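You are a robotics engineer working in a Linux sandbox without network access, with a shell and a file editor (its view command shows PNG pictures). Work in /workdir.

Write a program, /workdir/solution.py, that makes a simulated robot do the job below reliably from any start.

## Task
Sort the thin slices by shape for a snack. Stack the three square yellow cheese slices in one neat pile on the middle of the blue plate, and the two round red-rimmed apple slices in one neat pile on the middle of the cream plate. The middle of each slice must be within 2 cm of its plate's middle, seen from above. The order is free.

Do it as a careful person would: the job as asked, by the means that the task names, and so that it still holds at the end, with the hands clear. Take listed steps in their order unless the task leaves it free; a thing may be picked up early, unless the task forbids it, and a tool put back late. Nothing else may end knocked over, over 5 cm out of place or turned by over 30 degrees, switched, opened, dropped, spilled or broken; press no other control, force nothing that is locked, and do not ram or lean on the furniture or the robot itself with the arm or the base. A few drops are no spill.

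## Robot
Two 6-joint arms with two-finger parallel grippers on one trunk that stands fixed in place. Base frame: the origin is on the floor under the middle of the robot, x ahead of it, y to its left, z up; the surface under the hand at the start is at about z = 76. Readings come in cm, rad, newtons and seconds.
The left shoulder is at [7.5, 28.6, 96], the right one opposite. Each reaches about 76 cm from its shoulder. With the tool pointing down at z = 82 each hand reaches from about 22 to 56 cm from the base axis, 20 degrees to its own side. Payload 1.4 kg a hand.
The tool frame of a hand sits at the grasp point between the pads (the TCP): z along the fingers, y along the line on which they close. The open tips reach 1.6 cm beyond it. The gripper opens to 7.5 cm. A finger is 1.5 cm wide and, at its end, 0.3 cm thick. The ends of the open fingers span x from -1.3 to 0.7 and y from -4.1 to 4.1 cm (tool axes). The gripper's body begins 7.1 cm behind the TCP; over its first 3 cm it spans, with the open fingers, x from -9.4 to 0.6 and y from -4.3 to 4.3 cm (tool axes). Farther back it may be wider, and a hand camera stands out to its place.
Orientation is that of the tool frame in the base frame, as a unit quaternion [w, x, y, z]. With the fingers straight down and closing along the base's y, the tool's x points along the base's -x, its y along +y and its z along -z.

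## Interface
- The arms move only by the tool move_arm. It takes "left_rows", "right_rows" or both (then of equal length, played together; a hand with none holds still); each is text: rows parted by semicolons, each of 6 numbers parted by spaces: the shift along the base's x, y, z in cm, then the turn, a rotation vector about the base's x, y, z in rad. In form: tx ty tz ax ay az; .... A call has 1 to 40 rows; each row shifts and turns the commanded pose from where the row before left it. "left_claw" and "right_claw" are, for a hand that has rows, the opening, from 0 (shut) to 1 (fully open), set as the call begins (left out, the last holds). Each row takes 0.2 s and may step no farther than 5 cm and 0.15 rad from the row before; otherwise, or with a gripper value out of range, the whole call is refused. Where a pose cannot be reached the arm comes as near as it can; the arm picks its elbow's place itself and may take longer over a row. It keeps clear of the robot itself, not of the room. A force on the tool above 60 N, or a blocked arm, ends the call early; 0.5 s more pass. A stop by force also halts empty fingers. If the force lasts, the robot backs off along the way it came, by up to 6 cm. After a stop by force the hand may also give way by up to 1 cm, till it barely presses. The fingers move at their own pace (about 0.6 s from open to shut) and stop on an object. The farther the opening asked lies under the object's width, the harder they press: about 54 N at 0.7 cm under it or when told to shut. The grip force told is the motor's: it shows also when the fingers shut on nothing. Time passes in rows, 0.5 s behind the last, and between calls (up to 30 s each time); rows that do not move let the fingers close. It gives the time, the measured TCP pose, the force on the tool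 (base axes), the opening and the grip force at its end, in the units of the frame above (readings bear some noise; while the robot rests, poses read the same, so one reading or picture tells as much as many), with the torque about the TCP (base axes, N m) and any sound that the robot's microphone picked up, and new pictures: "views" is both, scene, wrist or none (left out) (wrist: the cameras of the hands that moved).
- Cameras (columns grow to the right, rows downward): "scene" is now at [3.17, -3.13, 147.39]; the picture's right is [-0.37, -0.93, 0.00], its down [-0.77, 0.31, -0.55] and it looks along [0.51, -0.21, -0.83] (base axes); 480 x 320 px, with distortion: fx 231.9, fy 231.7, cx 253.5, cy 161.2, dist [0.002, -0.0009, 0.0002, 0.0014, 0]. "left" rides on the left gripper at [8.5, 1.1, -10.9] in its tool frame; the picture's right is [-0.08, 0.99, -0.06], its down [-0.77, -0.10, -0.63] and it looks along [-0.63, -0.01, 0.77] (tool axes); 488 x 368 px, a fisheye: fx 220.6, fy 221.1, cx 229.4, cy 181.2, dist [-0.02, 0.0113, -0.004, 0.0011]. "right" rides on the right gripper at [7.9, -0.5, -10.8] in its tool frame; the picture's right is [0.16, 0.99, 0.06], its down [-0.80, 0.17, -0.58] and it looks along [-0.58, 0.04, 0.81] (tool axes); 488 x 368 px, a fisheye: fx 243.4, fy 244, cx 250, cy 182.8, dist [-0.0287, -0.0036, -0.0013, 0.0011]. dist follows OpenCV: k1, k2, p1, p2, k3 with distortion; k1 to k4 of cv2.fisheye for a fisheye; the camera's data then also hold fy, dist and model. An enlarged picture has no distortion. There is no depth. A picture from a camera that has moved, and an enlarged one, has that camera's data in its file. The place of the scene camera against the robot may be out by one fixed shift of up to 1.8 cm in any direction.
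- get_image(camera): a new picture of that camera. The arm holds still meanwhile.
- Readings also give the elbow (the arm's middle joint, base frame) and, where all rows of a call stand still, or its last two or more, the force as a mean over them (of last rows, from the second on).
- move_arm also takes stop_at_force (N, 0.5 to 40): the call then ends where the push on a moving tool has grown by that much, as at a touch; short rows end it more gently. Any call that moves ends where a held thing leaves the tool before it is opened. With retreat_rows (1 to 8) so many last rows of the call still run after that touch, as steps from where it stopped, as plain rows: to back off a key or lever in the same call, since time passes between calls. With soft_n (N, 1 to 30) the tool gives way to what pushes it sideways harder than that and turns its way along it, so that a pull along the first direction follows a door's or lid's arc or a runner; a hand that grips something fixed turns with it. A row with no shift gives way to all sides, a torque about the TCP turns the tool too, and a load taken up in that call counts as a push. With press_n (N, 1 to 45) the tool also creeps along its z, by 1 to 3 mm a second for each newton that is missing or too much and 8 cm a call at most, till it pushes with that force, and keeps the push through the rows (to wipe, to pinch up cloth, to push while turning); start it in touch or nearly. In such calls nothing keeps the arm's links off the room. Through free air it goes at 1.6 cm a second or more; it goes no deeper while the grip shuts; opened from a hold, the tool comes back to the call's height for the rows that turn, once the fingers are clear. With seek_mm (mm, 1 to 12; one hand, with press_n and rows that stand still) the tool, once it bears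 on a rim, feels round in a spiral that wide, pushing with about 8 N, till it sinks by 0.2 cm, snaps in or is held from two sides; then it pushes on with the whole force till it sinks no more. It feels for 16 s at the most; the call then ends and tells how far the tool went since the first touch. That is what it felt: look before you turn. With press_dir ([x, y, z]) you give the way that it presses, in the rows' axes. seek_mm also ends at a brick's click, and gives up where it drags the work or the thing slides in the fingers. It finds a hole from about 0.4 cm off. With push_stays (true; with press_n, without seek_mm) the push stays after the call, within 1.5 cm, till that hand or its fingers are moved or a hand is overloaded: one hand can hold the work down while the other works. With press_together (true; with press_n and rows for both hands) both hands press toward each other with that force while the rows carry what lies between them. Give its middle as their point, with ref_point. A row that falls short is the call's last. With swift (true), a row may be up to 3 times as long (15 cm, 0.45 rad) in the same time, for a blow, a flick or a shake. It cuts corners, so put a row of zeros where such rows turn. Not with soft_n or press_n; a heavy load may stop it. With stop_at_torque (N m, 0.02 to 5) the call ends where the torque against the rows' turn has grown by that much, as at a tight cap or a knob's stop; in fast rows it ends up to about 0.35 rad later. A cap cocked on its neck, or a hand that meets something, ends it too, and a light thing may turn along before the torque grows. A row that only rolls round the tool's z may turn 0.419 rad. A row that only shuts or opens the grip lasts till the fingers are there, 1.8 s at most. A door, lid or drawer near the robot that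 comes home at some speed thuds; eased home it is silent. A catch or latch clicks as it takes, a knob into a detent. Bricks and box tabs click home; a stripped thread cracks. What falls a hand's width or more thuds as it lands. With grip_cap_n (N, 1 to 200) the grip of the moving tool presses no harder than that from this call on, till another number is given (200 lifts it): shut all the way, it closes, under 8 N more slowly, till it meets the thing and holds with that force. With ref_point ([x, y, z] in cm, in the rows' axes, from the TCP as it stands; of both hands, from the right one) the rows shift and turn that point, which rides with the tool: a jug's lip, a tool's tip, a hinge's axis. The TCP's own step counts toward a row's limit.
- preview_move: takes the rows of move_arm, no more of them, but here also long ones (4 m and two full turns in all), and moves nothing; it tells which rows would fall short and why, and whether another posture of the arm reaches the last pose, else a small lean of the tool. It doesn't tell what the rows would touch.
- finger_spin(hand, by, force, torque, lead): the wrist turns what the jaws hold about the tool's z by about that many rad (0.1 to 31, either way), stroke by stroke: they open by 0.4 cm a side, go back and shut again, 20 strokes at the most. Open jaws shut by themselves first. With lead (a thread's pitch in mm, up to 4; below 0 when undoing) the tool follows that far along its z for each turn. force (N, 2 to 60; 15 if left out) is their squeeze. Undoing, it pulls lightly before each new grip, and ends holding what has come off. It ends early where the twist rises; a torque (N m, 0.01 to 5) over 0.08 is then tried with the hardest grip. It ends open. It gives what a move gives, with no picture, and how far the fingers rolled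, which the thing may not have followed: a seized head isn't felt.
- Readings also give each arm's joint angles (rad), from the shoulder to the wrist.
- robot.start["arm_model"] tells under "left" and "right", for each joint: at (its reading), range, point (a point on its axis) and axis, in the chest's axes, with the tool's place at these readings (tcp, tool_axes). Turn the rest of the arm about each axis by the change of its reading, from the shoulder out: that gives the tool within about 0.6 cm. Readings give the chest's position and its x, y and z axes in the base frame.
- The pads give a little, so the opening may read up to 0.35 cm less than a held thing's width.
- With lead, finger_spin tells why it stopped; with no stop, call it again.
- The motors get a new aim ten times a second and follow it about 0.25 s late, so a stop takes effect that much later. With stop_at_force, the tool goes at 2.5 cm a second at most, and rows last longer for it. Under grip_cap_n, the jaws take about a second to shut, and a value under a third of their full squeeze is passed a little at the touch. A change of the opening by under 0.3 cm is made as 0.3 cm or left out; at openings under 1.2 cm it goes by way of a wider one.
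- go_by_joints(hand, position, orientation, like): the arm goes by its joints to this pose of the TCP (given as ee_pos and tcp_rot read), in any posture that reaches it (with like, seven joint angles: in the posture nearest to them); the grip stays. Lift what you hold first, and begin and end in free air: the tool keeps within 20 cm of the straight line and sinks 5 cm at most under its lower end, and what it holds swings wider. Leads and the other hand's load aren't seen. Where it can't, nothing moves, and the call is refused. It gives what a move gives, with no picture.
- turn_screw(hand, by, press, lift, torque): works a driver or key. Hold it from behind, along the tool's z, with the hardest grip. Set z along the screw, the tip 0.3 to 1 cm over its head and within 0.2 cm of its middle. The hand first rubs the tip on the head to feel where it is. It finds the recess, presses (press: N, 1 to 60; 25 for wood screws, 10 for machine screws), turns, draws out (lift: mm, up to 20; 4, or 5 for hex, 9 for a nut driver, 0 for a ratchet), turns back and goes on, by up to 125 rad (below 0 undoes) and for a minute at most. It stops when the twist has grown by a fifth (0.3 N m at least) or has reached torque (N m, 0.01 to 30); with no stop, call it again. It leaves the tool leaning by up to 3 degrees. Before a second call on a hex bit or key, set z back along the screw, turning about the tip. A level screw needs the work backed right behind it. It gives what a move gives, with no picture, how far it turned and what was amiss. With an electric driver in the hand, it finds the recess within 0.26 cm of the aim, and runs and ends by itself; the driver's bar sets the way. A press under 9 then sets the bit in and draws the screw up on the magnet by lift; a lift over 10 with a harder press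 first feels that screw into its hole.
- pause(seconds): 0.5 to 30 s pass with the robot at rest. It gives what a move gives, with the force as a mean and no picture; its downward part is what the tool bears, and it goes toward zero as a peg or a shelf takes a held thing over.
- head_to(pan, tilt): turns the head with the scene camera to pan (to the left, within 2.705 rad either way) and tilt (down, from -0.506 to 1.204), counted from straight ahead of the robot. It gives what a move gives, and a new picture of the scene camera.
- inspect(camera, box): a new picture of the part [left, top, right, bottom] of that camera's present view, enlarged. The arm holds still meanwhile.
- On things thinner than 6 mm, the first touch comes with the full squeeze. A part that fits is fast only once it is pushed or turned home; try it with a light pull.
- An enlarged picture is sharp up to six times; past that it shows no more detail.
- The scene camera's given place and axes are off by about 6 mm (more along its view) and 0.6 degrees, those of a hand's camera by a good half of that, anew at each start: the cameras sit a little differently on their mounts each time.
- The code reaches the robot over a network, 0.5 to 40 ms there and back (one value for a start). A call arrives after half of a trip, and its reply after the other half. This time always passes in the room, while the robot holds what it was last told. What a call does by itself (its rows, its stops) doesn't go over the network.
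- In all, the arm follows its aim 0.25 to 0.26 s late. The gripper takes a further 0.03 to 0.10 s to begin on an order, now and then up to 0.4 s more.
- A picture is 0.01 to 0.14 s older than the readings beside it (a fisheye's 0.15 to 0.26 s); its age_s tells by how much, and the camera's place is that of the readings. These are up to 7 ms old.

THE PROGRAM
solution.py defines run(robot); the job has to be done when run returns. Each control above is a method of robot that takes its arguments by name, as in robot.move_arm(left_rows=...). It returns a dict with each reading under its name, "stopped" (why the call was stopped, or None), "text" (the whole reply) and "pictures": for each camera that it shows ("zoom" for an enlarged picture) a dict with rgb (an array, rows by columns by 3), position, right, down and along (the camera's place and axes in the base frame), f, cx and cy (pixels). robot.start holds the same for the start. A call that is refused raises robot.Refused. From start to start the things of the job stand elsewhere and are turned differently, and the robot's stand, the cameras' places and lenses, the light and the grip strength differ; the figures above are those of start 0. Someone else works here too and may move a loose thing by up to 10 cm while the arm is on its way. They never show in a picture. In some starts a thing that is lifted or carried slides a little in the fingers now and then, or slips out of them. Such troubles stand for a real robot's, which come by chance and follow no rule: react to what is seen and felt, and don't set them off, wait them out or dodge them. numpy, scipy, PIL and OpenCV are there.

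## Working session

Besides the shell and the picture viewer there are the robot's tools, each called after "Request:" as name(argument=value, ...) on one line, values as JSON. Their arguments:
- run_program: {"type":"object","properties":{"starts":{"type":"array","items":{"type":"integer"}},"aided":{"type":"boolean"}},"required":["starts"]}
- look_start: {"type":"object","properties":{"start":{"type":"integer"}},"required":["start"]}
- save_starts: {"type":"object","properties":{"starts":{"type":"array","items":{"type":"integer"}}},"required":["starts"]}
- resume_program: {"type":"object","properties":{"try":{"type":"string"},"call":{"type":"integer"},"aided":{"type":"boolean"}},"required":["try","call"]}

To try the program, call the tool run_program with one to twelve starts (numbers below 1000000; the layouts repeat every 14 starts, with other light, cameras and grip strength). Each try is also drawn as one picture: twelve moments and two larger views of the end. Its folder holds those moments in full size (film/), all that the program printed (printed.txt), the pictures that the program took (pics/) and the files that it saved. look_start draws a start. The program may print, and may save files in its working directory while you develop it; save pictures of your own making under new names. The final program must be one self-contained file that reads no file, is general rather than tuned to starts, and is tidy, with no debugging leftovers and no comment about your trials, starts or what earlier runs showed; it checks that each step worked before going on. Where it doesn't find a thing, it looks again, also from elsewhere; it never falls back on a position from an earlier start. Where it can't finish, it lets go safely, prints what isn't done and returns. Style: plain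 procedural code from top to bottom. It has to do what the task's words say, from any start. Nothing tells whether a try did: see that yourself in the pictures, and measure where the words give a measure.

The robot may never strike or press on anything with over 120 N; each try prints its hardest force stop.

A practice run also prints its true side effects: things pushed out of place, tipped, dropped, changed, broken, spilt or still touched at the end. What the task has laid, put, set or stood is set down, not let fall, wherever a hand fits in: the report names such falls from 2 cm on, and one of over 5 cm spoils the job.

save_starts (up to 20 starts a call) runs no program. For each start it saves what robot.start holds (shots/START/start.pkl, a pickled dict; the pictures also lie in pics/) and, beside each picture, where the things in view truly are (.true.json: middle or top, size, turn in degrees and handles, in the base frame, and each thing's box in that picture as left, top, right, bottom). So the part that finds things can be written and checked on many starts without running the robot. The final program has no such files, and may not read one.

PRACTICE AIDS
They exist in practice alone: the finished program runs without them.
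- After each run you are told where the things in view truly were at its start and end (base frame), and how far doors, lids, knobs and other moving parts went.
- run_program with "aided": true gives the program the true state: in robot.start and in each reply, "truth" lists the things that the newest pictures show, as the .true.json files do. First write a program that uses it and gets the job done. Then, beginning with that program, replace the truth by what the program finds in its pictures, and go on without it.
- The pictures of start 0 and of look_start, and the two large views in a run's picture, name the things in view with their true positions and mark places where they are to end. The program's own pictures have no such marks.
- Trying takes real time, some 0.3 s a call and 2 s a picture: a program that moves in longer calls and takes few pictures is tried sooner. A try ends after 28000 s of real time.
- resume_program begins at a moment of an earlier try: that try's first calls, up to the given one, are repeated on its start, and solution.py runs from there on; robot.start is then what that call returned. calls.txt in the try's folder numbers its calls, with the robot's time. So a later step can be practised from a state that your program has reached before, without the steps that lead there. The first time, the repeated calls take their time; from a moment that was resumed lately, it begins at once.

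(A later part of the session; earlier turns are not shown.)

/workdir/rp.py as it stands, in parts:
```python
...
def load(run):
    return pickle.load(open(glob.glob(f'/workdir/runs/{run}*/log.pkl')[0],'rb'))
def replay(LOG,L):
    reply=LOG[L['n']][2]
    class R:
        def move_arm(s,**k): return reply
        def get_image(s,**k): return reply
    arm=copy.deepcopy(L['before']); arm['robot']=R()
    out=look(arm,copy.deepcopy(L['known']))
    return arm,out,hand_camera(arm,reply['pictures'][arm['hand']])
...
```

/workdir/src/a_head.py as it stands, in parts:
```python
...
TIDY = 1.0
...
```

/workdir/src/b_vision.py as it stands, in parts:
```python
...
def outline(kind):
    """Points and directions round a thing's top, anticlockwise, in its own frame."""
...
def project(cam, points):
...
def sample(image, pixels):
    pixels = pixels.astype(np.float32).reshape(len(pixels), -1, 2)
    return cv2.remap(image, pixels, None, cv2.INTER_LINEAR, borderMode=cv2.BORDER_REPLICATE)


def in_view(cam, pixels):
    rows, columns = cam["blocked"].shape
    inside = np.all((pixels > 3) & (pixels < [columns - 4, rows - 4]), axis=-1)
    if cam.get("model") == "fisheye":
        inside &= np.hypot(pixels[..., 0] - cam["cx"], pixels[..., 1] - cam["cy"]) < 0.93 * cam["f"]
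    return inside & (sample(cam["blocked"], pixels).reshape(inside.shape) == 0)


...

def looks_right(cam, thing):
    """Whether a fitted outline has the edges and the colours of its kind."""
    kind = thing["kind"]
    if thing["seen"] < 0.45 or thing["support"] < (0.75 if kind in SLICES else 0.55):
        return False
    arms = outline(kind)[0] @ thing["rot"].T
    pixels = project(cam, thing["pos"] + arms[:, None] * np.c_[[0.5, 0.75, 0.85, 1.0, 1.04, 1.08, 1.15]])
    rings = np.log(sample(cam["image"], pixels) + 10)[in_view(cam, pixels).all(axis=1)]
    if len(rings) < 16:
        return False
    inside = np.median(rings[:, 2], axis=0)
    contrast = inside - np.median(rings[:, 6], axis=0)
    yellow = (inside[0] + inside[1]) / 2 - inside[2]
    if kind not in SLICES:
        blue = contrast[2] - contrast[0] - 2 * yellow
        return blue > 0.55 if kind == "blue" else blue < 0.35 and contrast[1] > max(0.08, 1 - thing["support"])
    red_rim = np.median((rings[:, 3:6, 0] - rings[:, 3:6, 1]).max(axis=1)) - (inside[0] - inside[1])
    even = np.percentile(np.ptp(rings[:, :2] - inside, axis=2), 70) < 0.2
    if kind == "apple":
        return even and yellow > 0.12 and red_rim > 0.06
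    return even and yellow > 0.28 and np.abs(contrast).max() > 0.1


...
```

```bash
cd /workdir && cat > summ.sh <<'EOF'
#!/bin/bash
for d in "$@"; do echo "=== $d"; grep -E "^PLAN|FAIL|DID|!!|INSPECT| pile|TIDY|fingers [0-9]+ 0|settle|preview|Done|Not done|END|CRASH|Error|yaw_under|SURVEY" $d/printed.txt | cut -c1-${W:-170}; done
EOF
chmod +x summ.sh; ./summ.sh runs/011_start1
```

```text
=== runs/011_start1
SURVEY 4 ap(28.8,-4.3,0.90 y0 t0 s1.00 v1.0 r73) ch(23.4,4.5,0.80 y173 t0 s1.00 v1.0 r71) ch(31.1,24.8,0.80 y96 t0 s1.00 v1.0 r77) ap(23.9,17.2,0.90 y0 t0 s1.00 v1.0 r73)
   preview left hand would fall short: row 2, 9, 10 (row 2: the arm would meet the robot's body; short by 0.8 cm and 0.0 rad; another posture of the arm reaches the last 
   preview left hand would fall short: row 9 (row 9: the arm would meet the robot's body; short by 3.4 cm and 0.0 rad; another posture of the arm reaches the last pose)
PLAN 1.2s ('left', 'ch(23.4,4.5,0.80 y173 t0 s1.00 v1.0 r71)', 'cost 0.9 hd -7 pitch 5 puthd -45', None)
   preview left hand would fall short: row 2, 8, 9, 10 (row 2: the arm would meet the robot's body; short by 3.6 cm and 0.0 rad; no clear posture reaches the last pose fr
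PLAN 0.1s ('left', 'ch(22.9,2.2,1.12 y171 t0 s0.95 v1.0 r22)', 'cost 0.9 hd -9 pitch 5 puthd -30', None)
   settle 23 7 True [ 0.02 -0.18 -0.02 -0.4  -0.07 -0.02] [1.2, 2.5, 2.3, 3.1, 2.8, 2.7, 3.0]
FAIL pick 30
SURVEY 36 ap(28.8,-4.3,0.90 y0 t0 s1.00 v1.0 r73) ch(23.4,4.5,0.80 y173 t0 s1.00 v1.0 r71) ap(23.9,17.2,0.90 y0 t0 s1.00 v1.0 r73) cr(49.9,-10.1,1.83 y0 t0 s1.00 v1.0 r83
   preview left hand would fall short: row 2, 8, 9, 10 (row 2: the arm would meet the robot's body; short by 3.5 cm and 0.0 rad; another posture of the arm reaches the la
PLAN 1.1s ('right', 'ap(28.8,-4.3,0.90 y0 t0 s1.00 v1.0 r73)', 'cost 1.0 hd 45 pitch 10 puthd 30', None)
PLAN 0.3s ('right', 'ap(29.5,-5.1,0.76 y0 t0 s1.00 v1.0 r22)', 'cost 1.1 hd 60 pitch 15 puthd 30', None)
 fingers 53 0.0 -> 6.12 4.4
 TIDY True apple [ 0.11 -0.11  1.34] yaw 180
SURVEY 76 ap(49.5,-10.1,2.00 y0 t0 s1.00 v1.0 r84) ch(23.4,4.5,0.80 y173 t0 s1.00 v1.0 r71) ap(23.9,17.2,0.90 y0 t0 s1.00 v1.0 r73) ch(31.1,24.8,0.80 y96 t0 s0.98 v1.0 r7
   preview left hand would fall short: row 2, 8, 9, 10 (row 2: the arm would meet the robot's body; short by 3.5 cm and 0.0 rad; another posture of the arm reaches the la
   preview left hand would fall short: row 2, 8, 9, 10 (row 2: the arm would meet the robot's body; short by 2.9 cm and 0.0 rad; another posture of the arm reaches the la
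PLAN 0.8s ('left', 'ch(31.1,24.8,0.80 y96 t0 s0.98 v1.0 r77)', 'cost 1.2 hd 6 pitch 5 puthd -30', None)
PLAN 0.1s ('left', 'ch(31.2,24.5,1.08 y94 t0 s1.00 v1.0 r20)', 'cost 1.3 hd 4 pitch 5 puthd -15', None)
FAIL pick 86
SURVEY 92 ap(49.5,-10.1,2.00 y0 t0 s1.00 v1.0 r84) ch(23.4,4.5,0.80 y173 t0 s1.00 v1.0 r71) ch(38.2,31.6,0.80 y97 t0 s1.00 v1.0 r83) cr(49.9,-10.1,1.83 y0 t0 s1.00 v1.0 r
PLAN 0.8s ('left', 'ch(38.2,31.6,0.80 y97 t0 s1.00 v1.0 r83)', 'cost 0.7 hd 7 pitch 5 puthd -15', None)
PLAN 0.1s ('left', 'ch(38.4,32.0,0.94 y95 t0 s1.00 v1.0 r20)', 'cost 0.6 hd 5 pitch 5 puthd -15', None)
 fingers 119 0.0 -> 5.77 3.6
   settle 127 6 True [-0.01 -0.04  0.05  0.01 -0.04  0.02] [1.0, 0.8, 0.7, -2.2, -0.9, -2.7]
 TIDY True cheese [-0.04 -0.14  1.52] yaw 46
SURVEY 150 ap(49.5,-10.1,2.00 y0 t0 s1.00 v1.0 r84) ch(23.4,4.5,0.80 y173 t0 s1.00 v1.0 r71) ap(23.9,17.2,0.90 y0 t0 s1.00 v1.0 r73) cr(49.9,-10.1,1.83 y0 t0 s1.00 v1.0 r
   preview left hand would fall short: row 2, 8, 9, 10 (row 2: the arm would meet the robot's body; short by 3.6 cm and 0.0 rad; another posture of the arm reaches the la
   preview left hand would fall short: row 2, 8, 9, 10 (row 2: the arm would meet the robot's body; short by 3.1 cm and 0.0 rad; another posture of the arm reaches the la
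   preview right hand would fall short: row 9 (row 9: the arm would meet the robot's body; short by 3.4 cm and 0.0 rad; another posture of the arm reaches the last pose)
   preview right hand would fall short: row 9 (row 9: the arm would meet the robot's body; short by 3.8 cm and 0.0 rad; another posture of the arm reaches the last pose)
   preview left hand would fall short: row 2, 8, 9, 10 (row 2: the arm would meet the robot's body; short by 2.5 cm and 0.0 rad; another posture of the arm reaches the la
   preview right hand would fall short: row 9, 10 (row 9: the arm would meet the robot's body; short by 4.2 cm and 0.0 rad; another posture of the arm reaches the last po
   preview right hand would fall short: row 8, 9, 10 (row 8: the arm would meet the robot's body; short by 0.4 cm and 0.0 rad; another posture of the arm reaches the last
PLAN 0.7s ('right', 'ap(23.9,17.2,0.90 y0 t0 s1.00 v1.0 r73)', 'cost 1.6 hd 75 pitch 15 puthd 30', None)
PLAN 0.2s ('right', 'ap(24.6,16.2,0.83 y0 t0 s1.00 v1.0 r19)', 'cost 1.2 hd 75 pitch 20 puthd 30', None)
FAIL pick 170
SURVEY 176 ap(49.5,-10.1,2.00 y0 t0 s1.00 v1.0 r84) ch(23.5,4.5,0.80 y173 t0 s1.00 v1.0 r71) ap(23.9,17.2,0.90 y0 t0 s1.00 v1.0 r74) cr(49.9,-10.1,1.83 y0 t0 s1.00 v1.0 r
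   preview left hand would fall short: row 2, 8, 9, 10 (row 2: the arm would meet the robot's body; short by 3.6 cm and 0.0 rad; another posture of the arm reaches the la
   preview left hand would fall short: row 2, 8, 9, 10 (row 2: the arm would meet the robot's body; short by 3.1 cm and 0.0 rad; another posture of the arm reaches the la
   preview right hand would fall short: row 2, 9 (row 2: the arm would meet the robot's body; short by 1.0 cm and 0.0 rad; another posture of the arm reaches the last pos
   preview left hand would fall short: row 2, 8, 9, 10 (row 2: the arm would meet the robot's body; short by 2.5 cm and 0.0 rad; another posture of the arm reaches the la
   preview right hand would fall short: row 2, 9, 10 (row 2: the arm would meet the robot's body; short by 2.2 cm and 0.0 rad; another posture of the arm reaches the last
   preview right hand would fall short: row 2, 9 (row 2: the arm would meet the robot's body; short by 0.4 cm and 0.0 rad; another posture of the arm reaches the last pos
   preview right hand would fall short: row 9 (row 9: the arm would meet the robot's body; short by 2.2 cm and 0.0 rad; another posture of the arm reaches the last pose)
   preview right hand would fall short: row 9 (row 9: the arm would meet the robot's body; short by 0.8 cm and 0.0 rad; another posture of the arm reaches the last pose)
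   preview left hand would fall short: row 2, 8, 9, 10 (row 2: the arm would meet the robot's body; short by 2.1 cm and 0.0 rad; another posture of the arm reaches the la
   preview right hand would fall short: row 2, 9 (row 2: the arm would meet the robot's body; short by 1.3 cm and 0.0 rad; another posture of the arm reaches the last pos
   preview right hand would fall short: row 2, 8, 9, 10 (row 2: the arm would meet the robot's body; short by 3.3 cm and 0.0 rad; another posture of the arm reaches the l
   preview right hand would fall short: row 9 (row 9: the arm would meet the robot's body; short by 1.4 cm and 0.0 rad; another posture of the arm reaches the last pose)
   preview left hand would fall short: row 2, 8, 9, 10 (row 2: the arm would meet the robot's body; short by 1.7 cm and 0.0 rad; another posture of the arm reaches the la
PLAN 0.7s ('left', 'ch(32.3,-21.9,0.80 y62 t0 s1.00 v1.0 r77)', 'cost 2.5 hd -28 pitch 30 puthd -44', None)
   preview left hand would fall short: row 8, 9, 10 (row 8: the arm would meet the robot's body; short by 0.5 cm and 0.0 rad; another posture of the arm reaches the last 
PLAN 0.1s ('left', 'ch(31.4,-25.1,0.80 y61 t0 s0.98 v1.0 r19)', 'cost 4.4 hd -29 pitch 30 puthd -44', None)
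   settle 196 5 True [ 0.15 -0.06  0.09 -0.03 -0.16  0.03] [1.7, -0.1, 1.2, -0.6, 0.5]
   settle 202 7 True [-0.01 -0.07 -0.08 -0.03  0.1  -0.24] [0.3, -0.2, -1.0, -1.3, -0.4, -1.3, -0.2]
 fingers 215 0.0 -> 5.71 8.4
 yaw_under 46.4 -> 47.5
 TIDY True cheese [-0.07 -0.07  2.22] yaw 48
SURVEY 244 ap(49.6,-10.1,2.00 y0 t0 s1.00 v1.0 r84) ch(23.5,4.5,0.80 y173 t0 s1.00 v1.0 r71) ap(23.9,17.2,0.90 y0 t0 s1.00 v1.0 r74) cr(49.9,-10.1,1.83 y0 t0 s1.00 v1.0 r
   preview left hand would fall short: row 2, 8, 9, 10 (row 2: the arm would meet the robot's body; short by 2.9 cm and 0.0 rad; another posture of the arm reaches the la
   preview left hand would fall short: row 2, 8, 9, 10 (row 2: the arm would meet the robot's body; short by 2.4 cm and 0.0 rad; another posture of the arm reaches the la
   preview left hand would fall short: row 2, 8, 9, 10 (row 2: the arm would meet the robot's body; short by 1.8 cm and 0.0 rad; another posture of the arm reaches the la
   preview right hand would fall short: row 2, 9 (row 2: the arm would meet the robot's body; short by 1.0 cm and 0.0 rad; another posture of the arm reaches the last pos
   preview right hand would fall short: row 2, 9, 10 (row 2: the arm would meet the robot's body; short by 2.2 cm and 0.0 rad; another posture of the arm reaches the last
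   preview right hand would fall short: row 2, 9 (row 2: the arm would meet the robot's body; short by 0.4 cm and 0.0 rad; another posture of the arm reaches the last pos
   preview right hand would fall short: row 9 (row 9: the arm would meet the robot's body; short by 2.1 cm and 0.0 rad; another posture of the arm reaches the last pose)
   preview right hand would fall short: row 9 (row 9: the arm would meet the robot's body; short by 0.8 cm and 0.0 rad; another posture of the arm reaches the last pose)
   preview left hand would fall short: row 2, 8, 9, 10 (row 2: the arm would meet the robot's body; short by 1.4 cm and 0.0 rad; another posture of the arm reaches the la
   preview right hand would fall short: row 2, 9 (row 2: the arm would meet the robot's body; short by 1.3 cm and 0.0 rad; another posture of the arm reaches the last pos
   preview right hand would fall short: row 2, 8, 9, 10 (row 2: the arm would meet the robot's body; short by 3.3 cm and 0.0 rad; another posture of the arm reaches the l
   preview right hand would fall short: row 9 (row 9: the arm would meet the robot's body; short by 1.4 cm and 0.0 rad; another posture of the arm reaches the last pose)
   preview left hand would fall short: row 2, 8, 9, 10 (row 2: the arm would meet the robot's body; short by 1.0 cm and 0.0 rad; another posture of the arm reaches the la
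   preview right hand would fall short: row 2, 8, 9, 10 (row 2: the arm would meet the robot's body; short by 3.7 cm and 0.0 rad; another posture of the arm reaches the l
PLAN 0.5s ('right', 'ap(23.9,17.2,0.90 y0 t0 s1.00 v1.0 r74)', 'cost 2.8 hd 90 pitch 35 puthd 15', None)
   preview right hand would fall short: row 2, 9 (row 2: the arm would meet the robot's body; short by 1.6 cm and 0.0 rad; another posture of the arm reaches the last pos
   preview right hand would fall short: row 9 (row 9: the arm would meet the robot's body; short by 2.1 cm and 0.0 rad; another posture of the arm reaches the last pose)
   preview right hand would fall short: row 2, 9 (row 2: the arm would meet the robot's body; short by 2.6 cm and 0.0 rad; another posture of the arm reaches the last pos
   preview right hand would fall short: row 2, 9 (row 2: the arm would meet the robot's body; short by 0.4 cm and 0.0 rad; another posture of the arm reaches the last pos
   preview right hand would fall short: row 9 (row 9: the arm would meet the robot's body; short by 1.1 cm and 0.0 rad; another posture of the arm reaches the last pose)
   preview right hand would fall short: row 9 (row 9: the arm would meet the robot's body; short by 2.9 cm and 0.0 rad; another posture of the arm reaches the last pose)
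   preview right hand would fall short: row 2, 8, 9, 10 (row 2: the arm would meet the robot's body; short by 3.7 cm and 0.0 rad; another posture of the arm reaches the l
PLAN 0.3s ('right', 'ap(24.5,16.4,0.88 y0 t0 s1.00 v1.0 r18)', 'cost 1.9 hd 105 pitch 30 puthd 30', None)
FAIL pick 273
SURVEY 279 ap(49.5,-10.1,2.00 y0 t0 s1.00 v1.0 r84) ch(23.5,4.5,0.80 y173 t0 s1.00 v1.0 r71) ap(23.9,17.2,0.90 y0 t0 s1.00 v1.0 r74) cr(49.9,-10.1,1.83 y0 t0 s1.00 v1.0 r
   preview left hand would fall short: row 2, 8, 9, 10 (row 2: the arm would meet the robot's body; short by 2.9 cm and 0.0 rad; another posture of the arm reaches the la
   preview left hand would fall short: row 2, 8, 9, 10 (row 2: the arm would meet the robot's body; short by 2.4 cm and 0.0 rad; another posture of the arm reaches the la
   preview right hand would fall short: row 2, 9 (row 2: the arm would meet the robot's body; short by 1.5 cm and 0.0 rad; another posture of the arm reaches the last pos
   preview left hand would fall short: row 2, 8, 9, 10 (row 2: the arm would meet the robot's body; short by 1.8 cm and 0.0 rad; another posture of the arm reaches the la
   preview right hand would fall short: row 2, 9, 10 (row 2: the arm would meet the robot's body; short by 2.5 cm and 0.0 rad; another posture of the arm reaches the last
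   preview right hand would fall short: row 2, 9 (row 2: the arm would meet the robot's body; short by 1.5 cm and 0.0 rad; another posture of the arm reaches the last pos
   preview right hand would fall short: row 2, 9 (row 2: the arm would meet the robot's body; short by 2.5 cm and 0.0 rad; another posture of the arm reaches the last pos
   preview right hand would fall short: row 2, 9 (row 2: the arm would meet the robot's body; short by 0.4 cm and 0.0 rad; another posture of the arm reaches the last pos
   preview left hand would fall short: row 2, 8, 9, 10 (row 2: the arm would meet the robot's body; short by 1.4 cm and 0.0 rad; another posture of the arm reaches the la
   preview right hand would fall short: row 2, 9 (row 2: the arm would meet the robot's body; short by 0.4 cm and 0.0 rad; another posture of the arm reaches the last pos
   preview right hand would fall short: row 2, 8, 9, 10 (row 2: the arm would meet the robot's body; short by 3.6 cm and 0.0 rad; another posture of the arm reaches the l
   preview right hand would fall short: row 2, 8, 9, 10 (row 2: the arm would meet the robot's body; short by 3.5 cm and 0.0 rad; another posture of the arm reaches the l
   preview left hand would fall short: row 2, 8, 9, 10 (row 2: the arm would meet the robot's body; short by 1.0 cm and 0.0 rad; another posture of the arm reaches the la
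   preview right hand would fall short: row 2, 8, 9, 10 (row 2: the arm would meet the robot's body; short by 4.1 cm and 0.0 rad; another posture of the arm reaches the l
   preview right hand would fall short: row 2, 3, 4, 8, 9, 10 (row 2: the arm would meet the robot's body; short by 4.8 cm and 0.0 rad; another posture of the arm reaches
   preview right hand would fall short: row 8, 9, 10 (row 8: the arm would meet the robot's body; short by 0.3 cm and 0.017 rad; another posture of the arm reaches the la
   preview right hand would fall short: row 8, 9, 10 (row 8: the arm would meet the robot's body; short by 0.6 cm and 0.035 rad; another posture of the arm reaches the la
   preview left hand would fall short: row 2, 9 (row 2: the arm would meet the robot's body; short by 3.1 cm and 0.0 rad; another posture of the arm reaches the last pose
   preview right hand would fall short: row 8, 9, 10 (row 8: the arm would meet the robot's body; short by 0.7 cm and 0.035 rad; another posture of the arm reaches the la
   preview left hand would fall short: row 2, 8, 9, 10 (row 2: the arm would meet the robot's body; short by 0.8 cm and 0.0 rad; another posture of the arm reaches the la
   preview left hand would fall short: row 2, 8, 9, 10 (row 2: the arm would meet the robot's body; short by 2.9 cm and 0.0 rad; another posture of the arm reaches the la
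   preview right hand would fall short: row 8, 9, 10 (row 8: the arm would meet the robot's body; short by 0.7 cm and 0.035 rad; another posture of the arm reaches the la
   preview left hand would fall short: row 2, 8, 9, 10 (row 2: the arm would meet the robot's body; short by 2.4 cm and 0.0 rad; another posture of the arm reaches the la
   preview left hand would fall short: row 2, 8, 9, 10 (row 2: the arm would meet the robot's body; short by 1.8 cm and 0.0 rad; another posture of the arm reaches the la
PLAN 0.6s ('right', 'ch(23.5,4.5,0.80 y173 t0 s1.00 v1.0 r71)', 'cost 3.9 hd -7 pitch 5 puthd 60', array([34. ,  0. ,  0.8]))
   preview right hand would fall short: row 9 (row 9: the arm would meet the robot's body; short by 3.8 cm and 0.0 rad; another posture of the arm reaches the last pose)
PLAN 0.1s ('right', 'ch(24.1,3.4,0.83 y174 t0 s0.97 v1.0 r21)', 'cost 3.1 hd 84 pitch 10 puthd 45', array([34. ,  0. ,  0.8]))
PLAN 0.1s ('right', 'ch(24.2,3.4,0.87 y173 t0 s1.00 v1.0 r20)', 'cost 3.1 hd 83 pitch 5 puthd 60', array([34. ,  0. ,  0.8]))
 fingers 320 0.0 -> 5.75 3.4
SURVEY 345 ap(49.6,-10.1,2.00 y0 t0 s1.00 v1.0 r84) ap(23.9,17.2,0.90 y0 t0 s1.00 v1.0 r74) cr(50.0,-10.1,1.83 y0 t0 s1.00 v1.0 r83) bl(46.8,12.9,1.83 y0 t0 s1.00 v1.0 r8
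PLAN 0.4s ('left', 'ch(33.1,0.9,0.80 y150 t0 s0.84 v1.0 r74)', 'cost 1.2 hd -30 pitch 5 puthd -40', None)
PLAN 0.0s ('left', 'ch(32.4,-1.5,0.97 y149 t0 s0.98 v1.0 r21)', 'cost 1.3 hd -31 pitch 5 puthd -41', None)
 fingers 365 0.0 -> 5.14 7.3
 yaw_under -130.6 -> -131.8
 TIDY True cheese [-0.04 -0.09  2.61] yaw 138
SURVEY 391 ap(49.6,-10.1,2.00 y0 t0 s1.00 v1.0 r84) ap(24.0,17.2,0.90 y0 t0 s1.00 v1.0 r73) cr(50.0,-10.1,1.83 y0 t0 s1.00 v1.0 r83) bl(46.8,12.9,1.83 y0 t0 s1.00 v1.0 r8
   preview right hand would fall short: row 2, 9 (row 2: the arm would meet the robot's body; short by 0.9 cm and 0.0 rad; another posture of the arm reaches the last pos
   preview right hand would fall short: row 2, 9 (row 2: the arm would meet the robot's body; short by 1.9 cm and 0.0 rad; another posture of the arm reaches the last pos
   preview right hand would fall short: row 2, 9 (row 2: the arm would meet the robot's body; short by 0.9 cm and 0.0 rad; another posture of the arm reaches the last pos
   preview right hand would fall short: row 2, 9 (row 2: the arm would meet the robot's body; short by 1.9 cm and 0.0 rad; another posture of the arm reaches the last pos
   preview right hand would fall short: row 9 (row 9: the arm would meet the robot's body; short by 0.5 cm and 0.0 rad; another posture of the arm reaches the last pose)
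   preview right hand would fall short: row 2, 9, 10 (row 2: the arm would meet the robot's body; short by 3.0 cm and 0.0 rad; another posture of the arm reaches the last
   preview right hand would fall short: row 2, 9 (row 2: the arm would meet the robot's body; short by 3.0 cm and 0.0 rad; another posture of the arm reaches the last pos
   preview right hand would fall short: row 9 (row 9: the arm would meet the robot's body; short by 0.5 cm and 0.0 rad; another posture of the arm reaches the last pose)
   preview right hand would fall short: row 2, 8, 9, 10 (row 2: the arm would meet the robot's body; short by 3.4 cm and 0.0 rad; another posture of the arm reaches the l
   preview right hand would fall short: row 2, 8, 9, 10 (row 2: the arm would meet the robot's body; short by 4.1 cm and 0.0 rad; another posture of the arm reaches the l
   preview right hand would fall short: row 2, 9 (row 2: the arm would meet the robot's body; short by 0.9 cm and 0.0 rad; another posture of the arm reaches the last pos
   preview right hand would fall short: row 2, 9 (row 2: the arm would meet the robot's body; short by 1.9 cm and 0.0 rad; another posture of the arm reaches the last pos
   preview right hand would fall short: row 2, 9 (row 2: the arm would meet the robot's body; short by 0.9 cm and 0.0 rad; another posture of the arm reaches the last pos
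   preview right hand would fall short: row 9 (row 9: the arm would meet the robot's body; short by 0.7 cm and 0.0 rad; another posture of the arm reaches the last pose)
   preview right hand would fall short: row 2, 9 (row 2: the arm would meet the robot's body; short by 1.9 cm and 0.0 rad; another posture of the arm reaches the last pos
PLAN 0.3s ('left', 'ap(24.0,17.2,0.90 y0 t0 s1.00 v1.0 r73)', 'cost 4.8 hd -30 pitch 5 puthd -45', array([34. ,  0. ,  0.9]))
   preview left hand would fall short: row 9 (row 9: the arm would meet the robot's body; short by 2.8 cm and 0.0 rad; another posture of the arm reaches the last pose)
PLAN 0.2s ('left', 'ap(23.8,15.4,0.89 y0 t0 s1.00 v1.0 r21)', 'cost 4.6 hd -30 pitch 5 puthd -45', array([34. ,  0. ,  0.9]))
 fingers 423 0.0 -> 6.12 5.2
   settle 435 6 True [ 0.13 -0.02  0.11 -0.19 -0.24 -0.28] [2.2, 0.0, -1.2, -0.4, -1.2, -2.4]
SURVEY 452 ap(49.6,-10.1,2.00 y0 t0 s1.00 v1.0 r84) ap(34.0,2.4,0.90 y0 t0 s1.00 v1.0 r75) cr(50.0,-10.1,1.83 y0 t0 s1.00 v1.0 r83) bl(46.8,12.9,1.83 y0 t0 s1.00 v1.0 r82
PLAN 0.1s ('right', 'ap(34.0,2.4,0.90 y0 t0 s1.00 v1.0 r75)', 'cost 1.0 hd 45 pitch 15 puthd 30', None)
PLAN 0.1s ('right', 'ap(34.6,1.6,0.81 y0 t0 s1.00 v1.0 r20)', 'cost 1.0 hd 45 pitch 15 puthd 30', None)
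 fingers 468 0.0 -> 6.1 5.1
   settle 484 5 True [ 0.06  0.02  0.11 -0.03 -0.12 -0.06] [2.6, -0.4, 0.4, 1.0, -0.5]
 TIDY True apple [-0.07 -0.    2.28] yaw 180
SURVEY 500 ap(50.1,-10.1,2.00 y0 t0 s1.00 v1.0 r83) cr(50.0,-10.1,1.83 y0 t0 s1.00 v1.0 r83) bl(46.9,12.9,1.83 y0 t0 s1.00 v1.0 r82) ch(47.2,13.2,2.00 y139 t0 s1.00 v1.0 
Done: 3 cheese slices are piled on the blue plate.
Done: 2 apple slices are piled on the cream plate.
END calls 501 time 623.5
```

View /workdir/runs/011_start1/film.png

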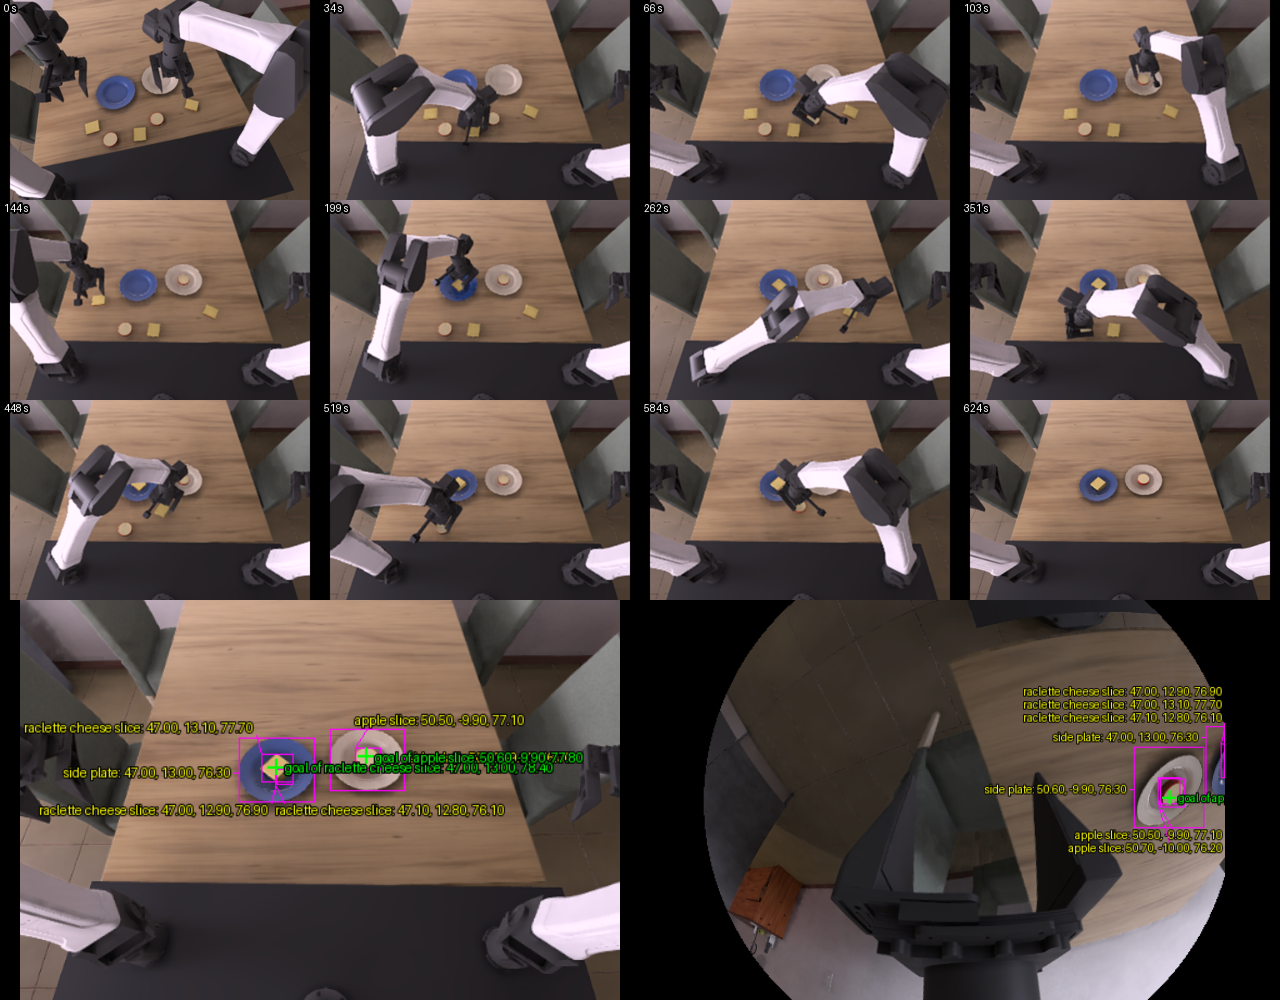

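```bash
cd /workdir && grep -v preview runs/011_start1/printed.txt | awk '/^ look (1[0-9]|2[0-9]|30|8[0-6]|16[0-9]|170|26[0-9]|27[0-3]) /{print; getline; print}' | cut -c1-200; cat > calls.py <<'EOF'
import sys,pickle,glob,numpy as np
from lib import *
LOG,LK=pickle.load(open(glob.glob(f'/workdir/runs/{sys.argv[1]}*/log.pkl')[0],'rb'))
aim={h:np.array(LOG[0][2][h+'_ee_pos'],float) for h in ('left','right')}
for i,(n,k,o) in enumerate(LOG):
    hs=[h for h in aim if h+'_rows' in k and n=='move_arm']
    for h in hs:
        R=np.array([[float(v) for v in r.split()] for r in k[h+'_rows'].split(';')]); aim[h]=aim[h]+R[:,:3].sum(0)
        if o['stopped'] or 'out of reach' in o['text']: aim[h]=np.array(o[h+'_ee_pos'],float)
        if int(sys.argv[2])<=i<=int(sys.argv[3]):
            extra=[l for l in o['text'].split('\n') if not l.startswith(('left_','right_','chest','head','truth','time','left joints','right joints'))]
            print(i,'%.1f'%o['time_s'],h[0],len(R),R.sum(0)[:3],'pos',np.array(o[h+'_ee_pos']),'aim-pos',aim[h]-o[h+'_ee_pos'],'F',o[h+'_ft_force'],'w',o[h+'_width'],o[h+'_finger_force'],{a:b for a,b in k.items() if 'rows' not in a} or '',str(extra)[:200] if extra else '')
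EOF
python calls.py 011_start1 12 31;  python calls.py 011_start1 163 171; python calls.py 011_start1 266 274
```

```text
 look 17 26s l tip [22.34  2.36  2.11] hd -9 pt 3 off -75.57 skew [4.87 4.13] w 7.50 
       ap(23.7,14.6,0.83 y0 t0 s1.00 v1.0 r19) ch(30.8,21.7,0.91 y95 t0 s1.00 v1.0 r27) ch(22.9,1.8,0.77 y171 t0 s1.00 v1.0 r16) ch(31.6,-25.3,0.80 y144 t0 s0.98 v0.8 r30)
 look 19 28s l tip [22.29  1.94  1.71] hd -9 pt 4 off -75.57 skew [4.96 4.39] w 7.50 
       ch(30.7,21.7,0.89 y95 t0 s1.00 v0.9 r27) ap(23.6,14.6,0.87 y0 t0 s1.00 v1.0 r19) ch(22.8,1.7,0.77 y171 t0 s1.00 v1.0 r15) ch(31.4,-25.1,0.80 y60 t0 s0.94 v0.7 r31)
 look 30 40s l tip [22.25  2.    0.19] hd -9 pt 5 off -75.57 skew [4.96 4.39] w 7.49 
       ch(30.9,21.8,0.80 y95 t0 s1.00 v0.8 r26) ch(31.6,-25.2,0.80 y59 t0 s0.97 v0.5 r30)
 look 81 120s l tip [30.44 24.7   7.63] hd 7 pt 5 off -75.44 skew [1.01 5.82] w 7.50 
       ap(23.9,17.1,0.70 y0 t0 s1.00 v1.0 r21) ch(31.2,24.5,1.08 y94 t0 s1.00 v1.0 r20) bl(46.5,12.1,1.83 y0 t0 s0.98 v0.7 r33)
 look 86 126s l tip [30.45 24.42  1.99] hd 4 pt 5 off -75.44 skew [1.01 5.82] w 7.50 
       ap(23.9,16.9,0.90 y0 t0 s1.00 v0.8 r15)
 look 160 223s r tip [24.02 16.79  7.17] hd 74 pt 16 off -75.58 skew [ 1.69 -1.98] w 7.50 
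       ap(24.6,16.2,0.83 y0 t0 s1.00 v1.0 r19) ch(46.3,11.4,2.00 y48 t0 s1.00 v0.5 r28) bl(47.7,12.0,1.83 y0 t0 s0.97 v0.5 r29)
 look 165 229s r tip [24.36 15.72  1.69] hd 75 pt 20 off -75.43 skew [ 1.93 -1.39] w 7.50 
       ap(24.7,16.2,0.85 y0 t0 s1.00 v1.0 r16) bl(46.6,11.3,2.17 y0 t0 s0.95 v0.5 r27)
 look 170 234s r tip [24.47 15.68  0.05] hd 75 pt 19 off -75.43 skew [ 1.93 -1.39] w 7.50 
       
 look 261 342s r tip [24.17 16.66  7.76] hd 89 pt 35 off -75.13 skew [ 1.46 -1.72] w 7.50 
       ap(24.5,16.4,0.88 y0 t0 s1.00 v1.0 r18)
 look 273 348s r tip [24.54 16.1   1.73] hd 105 pt 30 off -75.13 skew [ 1.46 -1.72] w 7.50 
       
12 20.6 l 8 [-0.54 -2.3  -5.13] pos [22.99  2.17 81.28] aim-pos [-0.15  0.04 -0.31] F [0.0, 0.3, 2.1] w 7.5 0.1  
13 22.1 l 5 [-0.19  0.16 -1.53] pos [22.76  2.3  79.78] aim-pos [-0.11  0.06 -0.33] F [-0.9, 0.5, 2.1] w 7.5 0.0  
14 23.1 l 2 [ 0.06 -0.09 -0.24] pos [22.82  2.37 79.52] aim-pos [-0.11 -0.09 -0.32] F [-0.2, 0.1, 1.7] w 7.5 0.0  
15 24.0 l 2 [ 0.01 -0.11 -0.05] pos [22.74  2.32 79.24] aim-pos [-0.02 -0.15 -0.09] F [-0.4, 2.3, 1.3] w 7.5 0.2  
16 25.1 l 3 [ 0.17 -0.25  0.55] pos [22.91  2.26 79.39] aim-pos [-0.01 -0.34  0.31] F [-1.1, 1.3, -1.2] w 7.5 0.0  
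17 25.8 l 1 [0. 0. 0.] pos [22.91  2.25 79.39] aim-pos [-0.01 -0.33  0.31] F [-0.9, 0.7, -1.9] w 7.5 0.0 {'views': 'wrist'} 
18 27.8 l 4 [-0.15  0.01 -0.97] pos [22.84  1.86 78.99] aim-pos [-0.1   0.07 -0.26] F [-0.3, 0.6, 2.3] w 7.5 0.1  
19 28.5 l 1 [0. 0. 0.] pos [22.84  1.86 78.99] aim-pos [-0.1   0.07 -0.26] F [1.0, 0.2, 2.0] w 7.5 0.0 {'views': 'wrist'} 
20 30.3 l 3 [-0.12  0.02 -0.7 ] pos [22.72  1.73 78.45] aim-pos [-0.1   0.22 -0.42] F [0.4, 0.6, 2.1] w 7.5 0.0  
21 31.2 l 2 [ 0.11  0.02 -0.15] pos [22.71  1.92 78.1 ] aim-pos [ 0.02  0.05 -0.22] F [0.1, -0.1, 1.0] w 7.5 0.1  
22 32.5 l 4 [ 0.4  -0.59  0.67] pos [22.91  1.84 78.18] aim-pos [ 0.21 -0.45  0.38] F [-0.7, 1.9, -1.2] w 7.5 0.0  
23 34.1 l 5 [-0.47  0.53 -1.27] pos [22.73  1.84 77.63] aim-pos [-0.08  0.08 -0.35] F [-0.7, 1.1, 1.2] w 7.5 0.0  
24 35.0 l 2 [ 0.08 -0.12 -0.12] pos [22.67  1.88 77.46] aim-pos [ 0.07 -0.09 -0.3 ] F [-1.1, 0.5, 2.5] w 7.49 0.0  
25 35.9 l 2 [ 0.11 -0.12 -0.01] pos [22.75  1.91 77.48] aim-pos [ 0.09 -0.23 -0.32] F [-1.6, 2.3, 2.3] w 7.49 0.0  
26 36.8 l 2 [ 0.1  -0.14  0.01] pos [22.77  1.91 77.47] aim-pos [ 0.17 -0.38 -0.3 ] F [-0.1, 0.5, 3.1] w 7.49 0.0  
27 37.8 l 2 [ 0.08 -0.11  0.01] pos [22.78  1.91 77.48] aim-pos [ 0.23 -0.49 -0.31] F [-0.6, 1.5, 2.8] w 7.49 0.1  
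28 38.7 l 2 [ 0. -0.  0.] pos [22.78  1.91 77.48] aim-pos [ 0.24 -0.49 -0.31] F [0.2, 0.9, 2.7] w 7.49 0.1  
29 39.6 l 2 [-0.  0.  0.] pos [22.78  1.91 77.48] aim-pos [ 0.24 -0.49 -0.31] F [0.5, 0.7, 3.0] w 7.49 0.1  
30 40.3 l 1 [0. 0. 0.] pos [22.78  1.91 77.48] aim-pos [ 0.24 -0.49 -0.31] F [-1.4, -0.2, 2.3] w 7.49 0.1 {'views': 'wrist'} 
31 42.7 l 6 [-0.15  0.22  1.75] pos [22.65  2.09 78.48] aim-pos [ 0.22 -0.45  0.45] F [-1.2, 2.6, -1.5] w 7.5 0.0  
163 227.2 r 6 [-0.07 -0.23 -1.96] pos [24.4  15.84 79.14] aim-pos [ 0.01 -0.14 -0.59] F [-2.6, -5.5, 1.3] w 7.5 0.1  
164 228.2 r 2 [ 0.05  0.12 -0.1 ] pos [24.38 15.78 78.91] aim-pos [ 0.07  0.04 -0.46] F [-3.5, -7.9, 0.6] w 7.5 0.1  
165 228.9 r 1 [0. 0. 0.] pos [24.4  15.78 78.93] aim-pos [ 0.05  0.04 -0.48] F [-2.4, -4.5, 0.6] w 7.5 0.0 {'views': 'wrist'} 
166 230.6 r 3 [ 0.26  0.2  -0.58] pos [24.6  16.05 78.31] aim-pos [ 0.11 -0.03 -0.44] F [-1.9, -5.5, 1.7] w 7.5 0.0  
167 231.9 r 4 [-0.07 -0.39 -0.98] pos [24.59 15.82 77.56] aim-pos [ 0.06 -0.19 -0.67] F [0.3, 1.2, 0.7] w 7.5 0.1  
168 232.9 r 2 [ 0.05  0.13 -0.12] pos [24.54 15.72 77.23] aim-pos [ 0.16  0.04 -0.46] F [-3.6, -6.9, 1.1] w 7.5 0.1  
169 233.8 r 2 [-0.04  0.19  0.08] pos [24.5  15.76 77.28] aim-pos [ 0.15  0.19 -0.43] F [-1.5, -4.1, 1.3] w 7.5 0.0  
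170 234.5 r 1 [0. 0. 0.] pos [24.5  15.76 77.28] aim-pos [ 0.15  0.19 -0.43] F [-1.7, -4.6, 1.2] w 7.5 0.0 {'views': 'wrist'} 
171 237.1 r 7 [0.   0.01 2.03] pos [24.5  15.71 78.03] aim-pos [0.16 0.25 0.85] F [-0.1, -2.7, -1.3] w 7.5 0.1  
270 344.7 r 7 [ 0.68 -0.76 -4.29] pos [24.59 15.92 80.4 ] aim-pos [ 0.02  0.   -0.3 ] F [-3.5, -5.4, 0.6] w 7.5 0.1  
271 346.4 r 6 [-0.1  -0.23 -1.69] pos [24.55 15.87 78.95] aim-pos [-0.04 -0.17 -0.54] F [-1.4, -1.5, 1.5] w 7.5 0.0  
272 347.3 r 2 [ 0.11  0.03 -0.28] pos [24.61 15.86 78.63] aim-pos [ 0.02 -0.13 -0.5 ] F [-0.9, -0.8, 1.3] w 7.5 0.1  
273 348.0 r 1 [0. 0. 0.] pos [24.61 15.86 78.64] aim-pos [ 0.02 -0.13 -0.51] F [-1.2, 0.4, 1.8] w 7.5 0.2 {'views': 'wrist'} 
274 350.6 r 7 [0.15 0.31 2.1 ] pos [24.55 15.64 79.17] aim-pos [0.23 0.4  1.06] F [-0.5, -1.1, -2.2] w 7.5 0.1  
```

```bash
cd /workdir && python rp.py 011_start1 30 170 273 165 full; cat > why.py <<'EOF'
from rp import *
import lib
G=lib.__dict__
old=G['looks_right']
def lr(cam,thing):
    o=old(cam,thing); kind=thing['kind']
    if thing['support']>.55 and thing['seen']>.3:
        arms = outline(kind)[0] @ thing["rot"].T
        pixels = project(cam, thing["pos"] + arms[:, None] * np.c_[[0.5, 0.75, 0.85, 1.0, 1.04, 1.08, 1.15]])
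        rings = np.log(sample(cam["image"], pixels) + 10)[in_view(cam, pixels).all(axis=1)]
        if len(rings)<4: return o
        inside = np.median(rings[:, 2], axis=0); contrast = inside - np.median(rings[:, 6], axis=0)
        yellow = (inside[0] + inside[1]) / 2 - inside[2]
        red_rim = np.median((rings[:, 3:6, 0] - rings[:, 3:6, 1]).max(axis=1)) - (inside[0] - inside[1])
        ev=np.percentile(np.ptp(rings[:, :2] - inside, axis=2), 70)
        print('   ',o,kind,thing['pos'],'up %.2f sup %.2f seen %.2f rng %.0f yel %.2f red %.2f even %.2f'%(thing['rot'][2,2],thing['support'],thing['seen'],thing['range'],yellow,red_rim,ev),contrast,np.exp(inside).round())
    return o
G['looks_right']=lr
LOG,LK=load(sys.argv[1])
for L in LK:
    if str(L['n']) in sys.argv[2:]:
        print(L['n']); replay(LOG,L)
EOF
python why.py 011_start1 30 170 273
```

```text
30
    True cheese [30.76 21.65  0.88] up 1.00 sup 1.00 seen 0.78 rng 26 yel 0.50 red 0.04 even 0.02 [0.89 1.   0.89] [178. 164. 103.]
    True cheese [31.18 22.04  0.6 ] up 1.00 sup 1.00 seen 0.78 rng 27 yel 0.50 red 0.04 even 0.02 [0.91 1.06 1.03] [178. 164. 103.]
    True cheese [ 28.77 -20.36   2.62] up 1.00 sup 0.97 seen 0.52 rng 30 yel 0.49 red 0.00 even 0.07 [0.29 0.31 0.29] [149. 133.  86.]
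    True cheese [ 31.25 -24.56   1.03] up 1.00 sup 1.00 seen 0.64 rng 35 yel 0.50 red 0.01 even 0.06 [0.27 0.28 0.22] [150. 134.  86.]
    True cheese [30.91 21.56  0.82] up 1.00 sup 1.00 seen 0.80 rng 26 yel 0.50 red 0.03 even 0.02 [0.38 0.4  0.19] [178. 164. 103.]
    True cheese [ 31.02 -25.15   1.01] up 1.00 sup 0.91 seen 0.70 rng 36 yel 0.50 red 0.00 even 0.06 [0.18 0.19 0.12] [150. 134.  86.]
    True cheese [32.16 22.53 -0.01] up 1.00 sup 0.81 seen 0.89 rng 28 yel 0.50 red 0.03 even 0.02 [0.28 0.31 0.07] [177. 164. 103.]
    False cheese [ 29.35 -20.3    2.45] up 1.00 sup 0.72 seen 0.62 rng 30 yel 0.51 red 0.02 even 0.05 [0.18 0.2  0.12] [150. 135.  86.]
    False apple [ 28.86 -20.47   2.57] up 1.00 sup 0.83 seen 0.56 rng 30 yel 0.49 red 0.02 even 0.07 [0.18 0.19 0.12] [147. 132.  85.]
    False cheese [28.3  10.98  0.94] up 1.00 sup 0.56 seen 0.56 rng 19 yel 0.29 red -0.01 even 0.02 [1.42 1.36 1.23] [135. 119.  94.]
    False apple [26.32 18.36  3.29] up 1.00 sup 0.58 seen 0.59 rng 20 yel 0.52 red 0.03 even 0.02 [0.86 0.92 0.58] [177. 164. 101.]
170
    False apple [24.5  16.07  1.04] up 1.00 sup 0.94 seen 1.00 rng 14 yel 0.10 red 0.23 even 0.03 [0.22 0.3  0.3 ] [142. 133. 124.]
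    False cheese [16.15 14.16  1.37] up 1.00 sup 0.83 seen 1.00 rng 14 yel 0.13 red 0.02 even 0.03 [0.05 0.06 0.07] [100.  90.  83.]
    False apple [24.5  16.09  1.02] up 1.00 sup 0.95 seen 1.00 rng 14 yel 0.10 red 0.23 even 0.03 [0.22 0.3  0.3 ] [142. 133. 124.]
    False blue [46.57 11.2   2.12] up 1.00 sup 0.88 seen 0.44 rng 26 yel -0.15 red 0.10 even 0.29 [-0.09  0.01  0.19] [157. 157. 183.]
    False cheese [15.56 14.62  0.66] up 1.00 sup 0.77 seen 1.00 rng 15 yel 0.14 red 0.01 even 0.03 [0.06 0.07 0.06] [100.  90.  82.]
    False cheese [38.65 10.41  3.22] up 1.00 sup 0.75 seen 0.56 rng 18 yel -0.05 red -0.02 even 0.40 [-0.07 -0.11 -0.21] [129. 127. 134.]
    False cream [45.82 10.62  2.16] up 1.00 sup 0.80 seen 0.42 rng 25 yel -0.15 red 0.10 even 0.32 [-0.09  0.02  0.2 ] [158. 158. 184.]
    False cheese [15.24 18.58  0.3 ] up 1.00 sup 0.70 seen 1.00 rng 18 yel 0.12 red 0.00 even 0.04 [ 0.   -0.   -0.02] [98. 89. 83.]
    False cheese [38.49 10.07  3.17] up 1.00 sup 0.66 seen 0.55 rng 18 yel -0.02 red -0.00 even 0.43 [-0.02 -0.02 -0.15] [135. 134. 137.]
    False cheese [14.42 20.53 -0.06] up 1.00 sup 0.59 seen 1.00 rng 20 yel 0.07 red 0.00 even 0.08 [0.12 0.12 0.15] [103.  94.  91.]
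    False apple [14.69 24.14  0.06] up 1.00 sup 0.62 seen 0.70 rng 23 yel 0.01 red 0.00 even 0.03 [0.11 0.11 0.15] [104.  98. 100.]
273
    False apple [24.77 16.07  1.18] up 1.00 sup 0.98 seen 1.00 rng 15 yel 0.09 red 0.21 even 0.04 [0.38 0.46 0.42] [150. 141. 133.]
    False apple [24.77 16.08  1.17] up 1.00 sup 0.98 seen 1.00 rng 15 yel 0.09 red 0.21 even 0.04 [0.38 0.46 0.43] [150. 141. 133.]
    False cheese [20.35 36.38  3.06] up 1.00 sup 0.61 seen 1.00 rng 34 yel -0.04 red -0.00 even 0.03 [0.15 0.17 0.16] [241. 231. 247.]
    False cheese [17.04 10.58  3.28] up 1.00 sup 0.58 seen 1.00 rng 14 yel 0.15 red 0.01 even 0.02 [0.44 0.41 0.29] [67. 60. 55.]
    False apple [20.73 36.53  3.05] up 1.00 sup 0.66 seen 1.00 rng 34 yel -0.04 red 0.01 even 0.02 [0.08 0.09 0.09] [242. 231. 246.]
    False cheese [20.72 36.74  3.04] up 1.00 sup 0.59 seen 1.00 rng 34 yel -0.04 red -0.00 even 0.02 [0.1 0.1 0.1] [241. 229. 245.]
```

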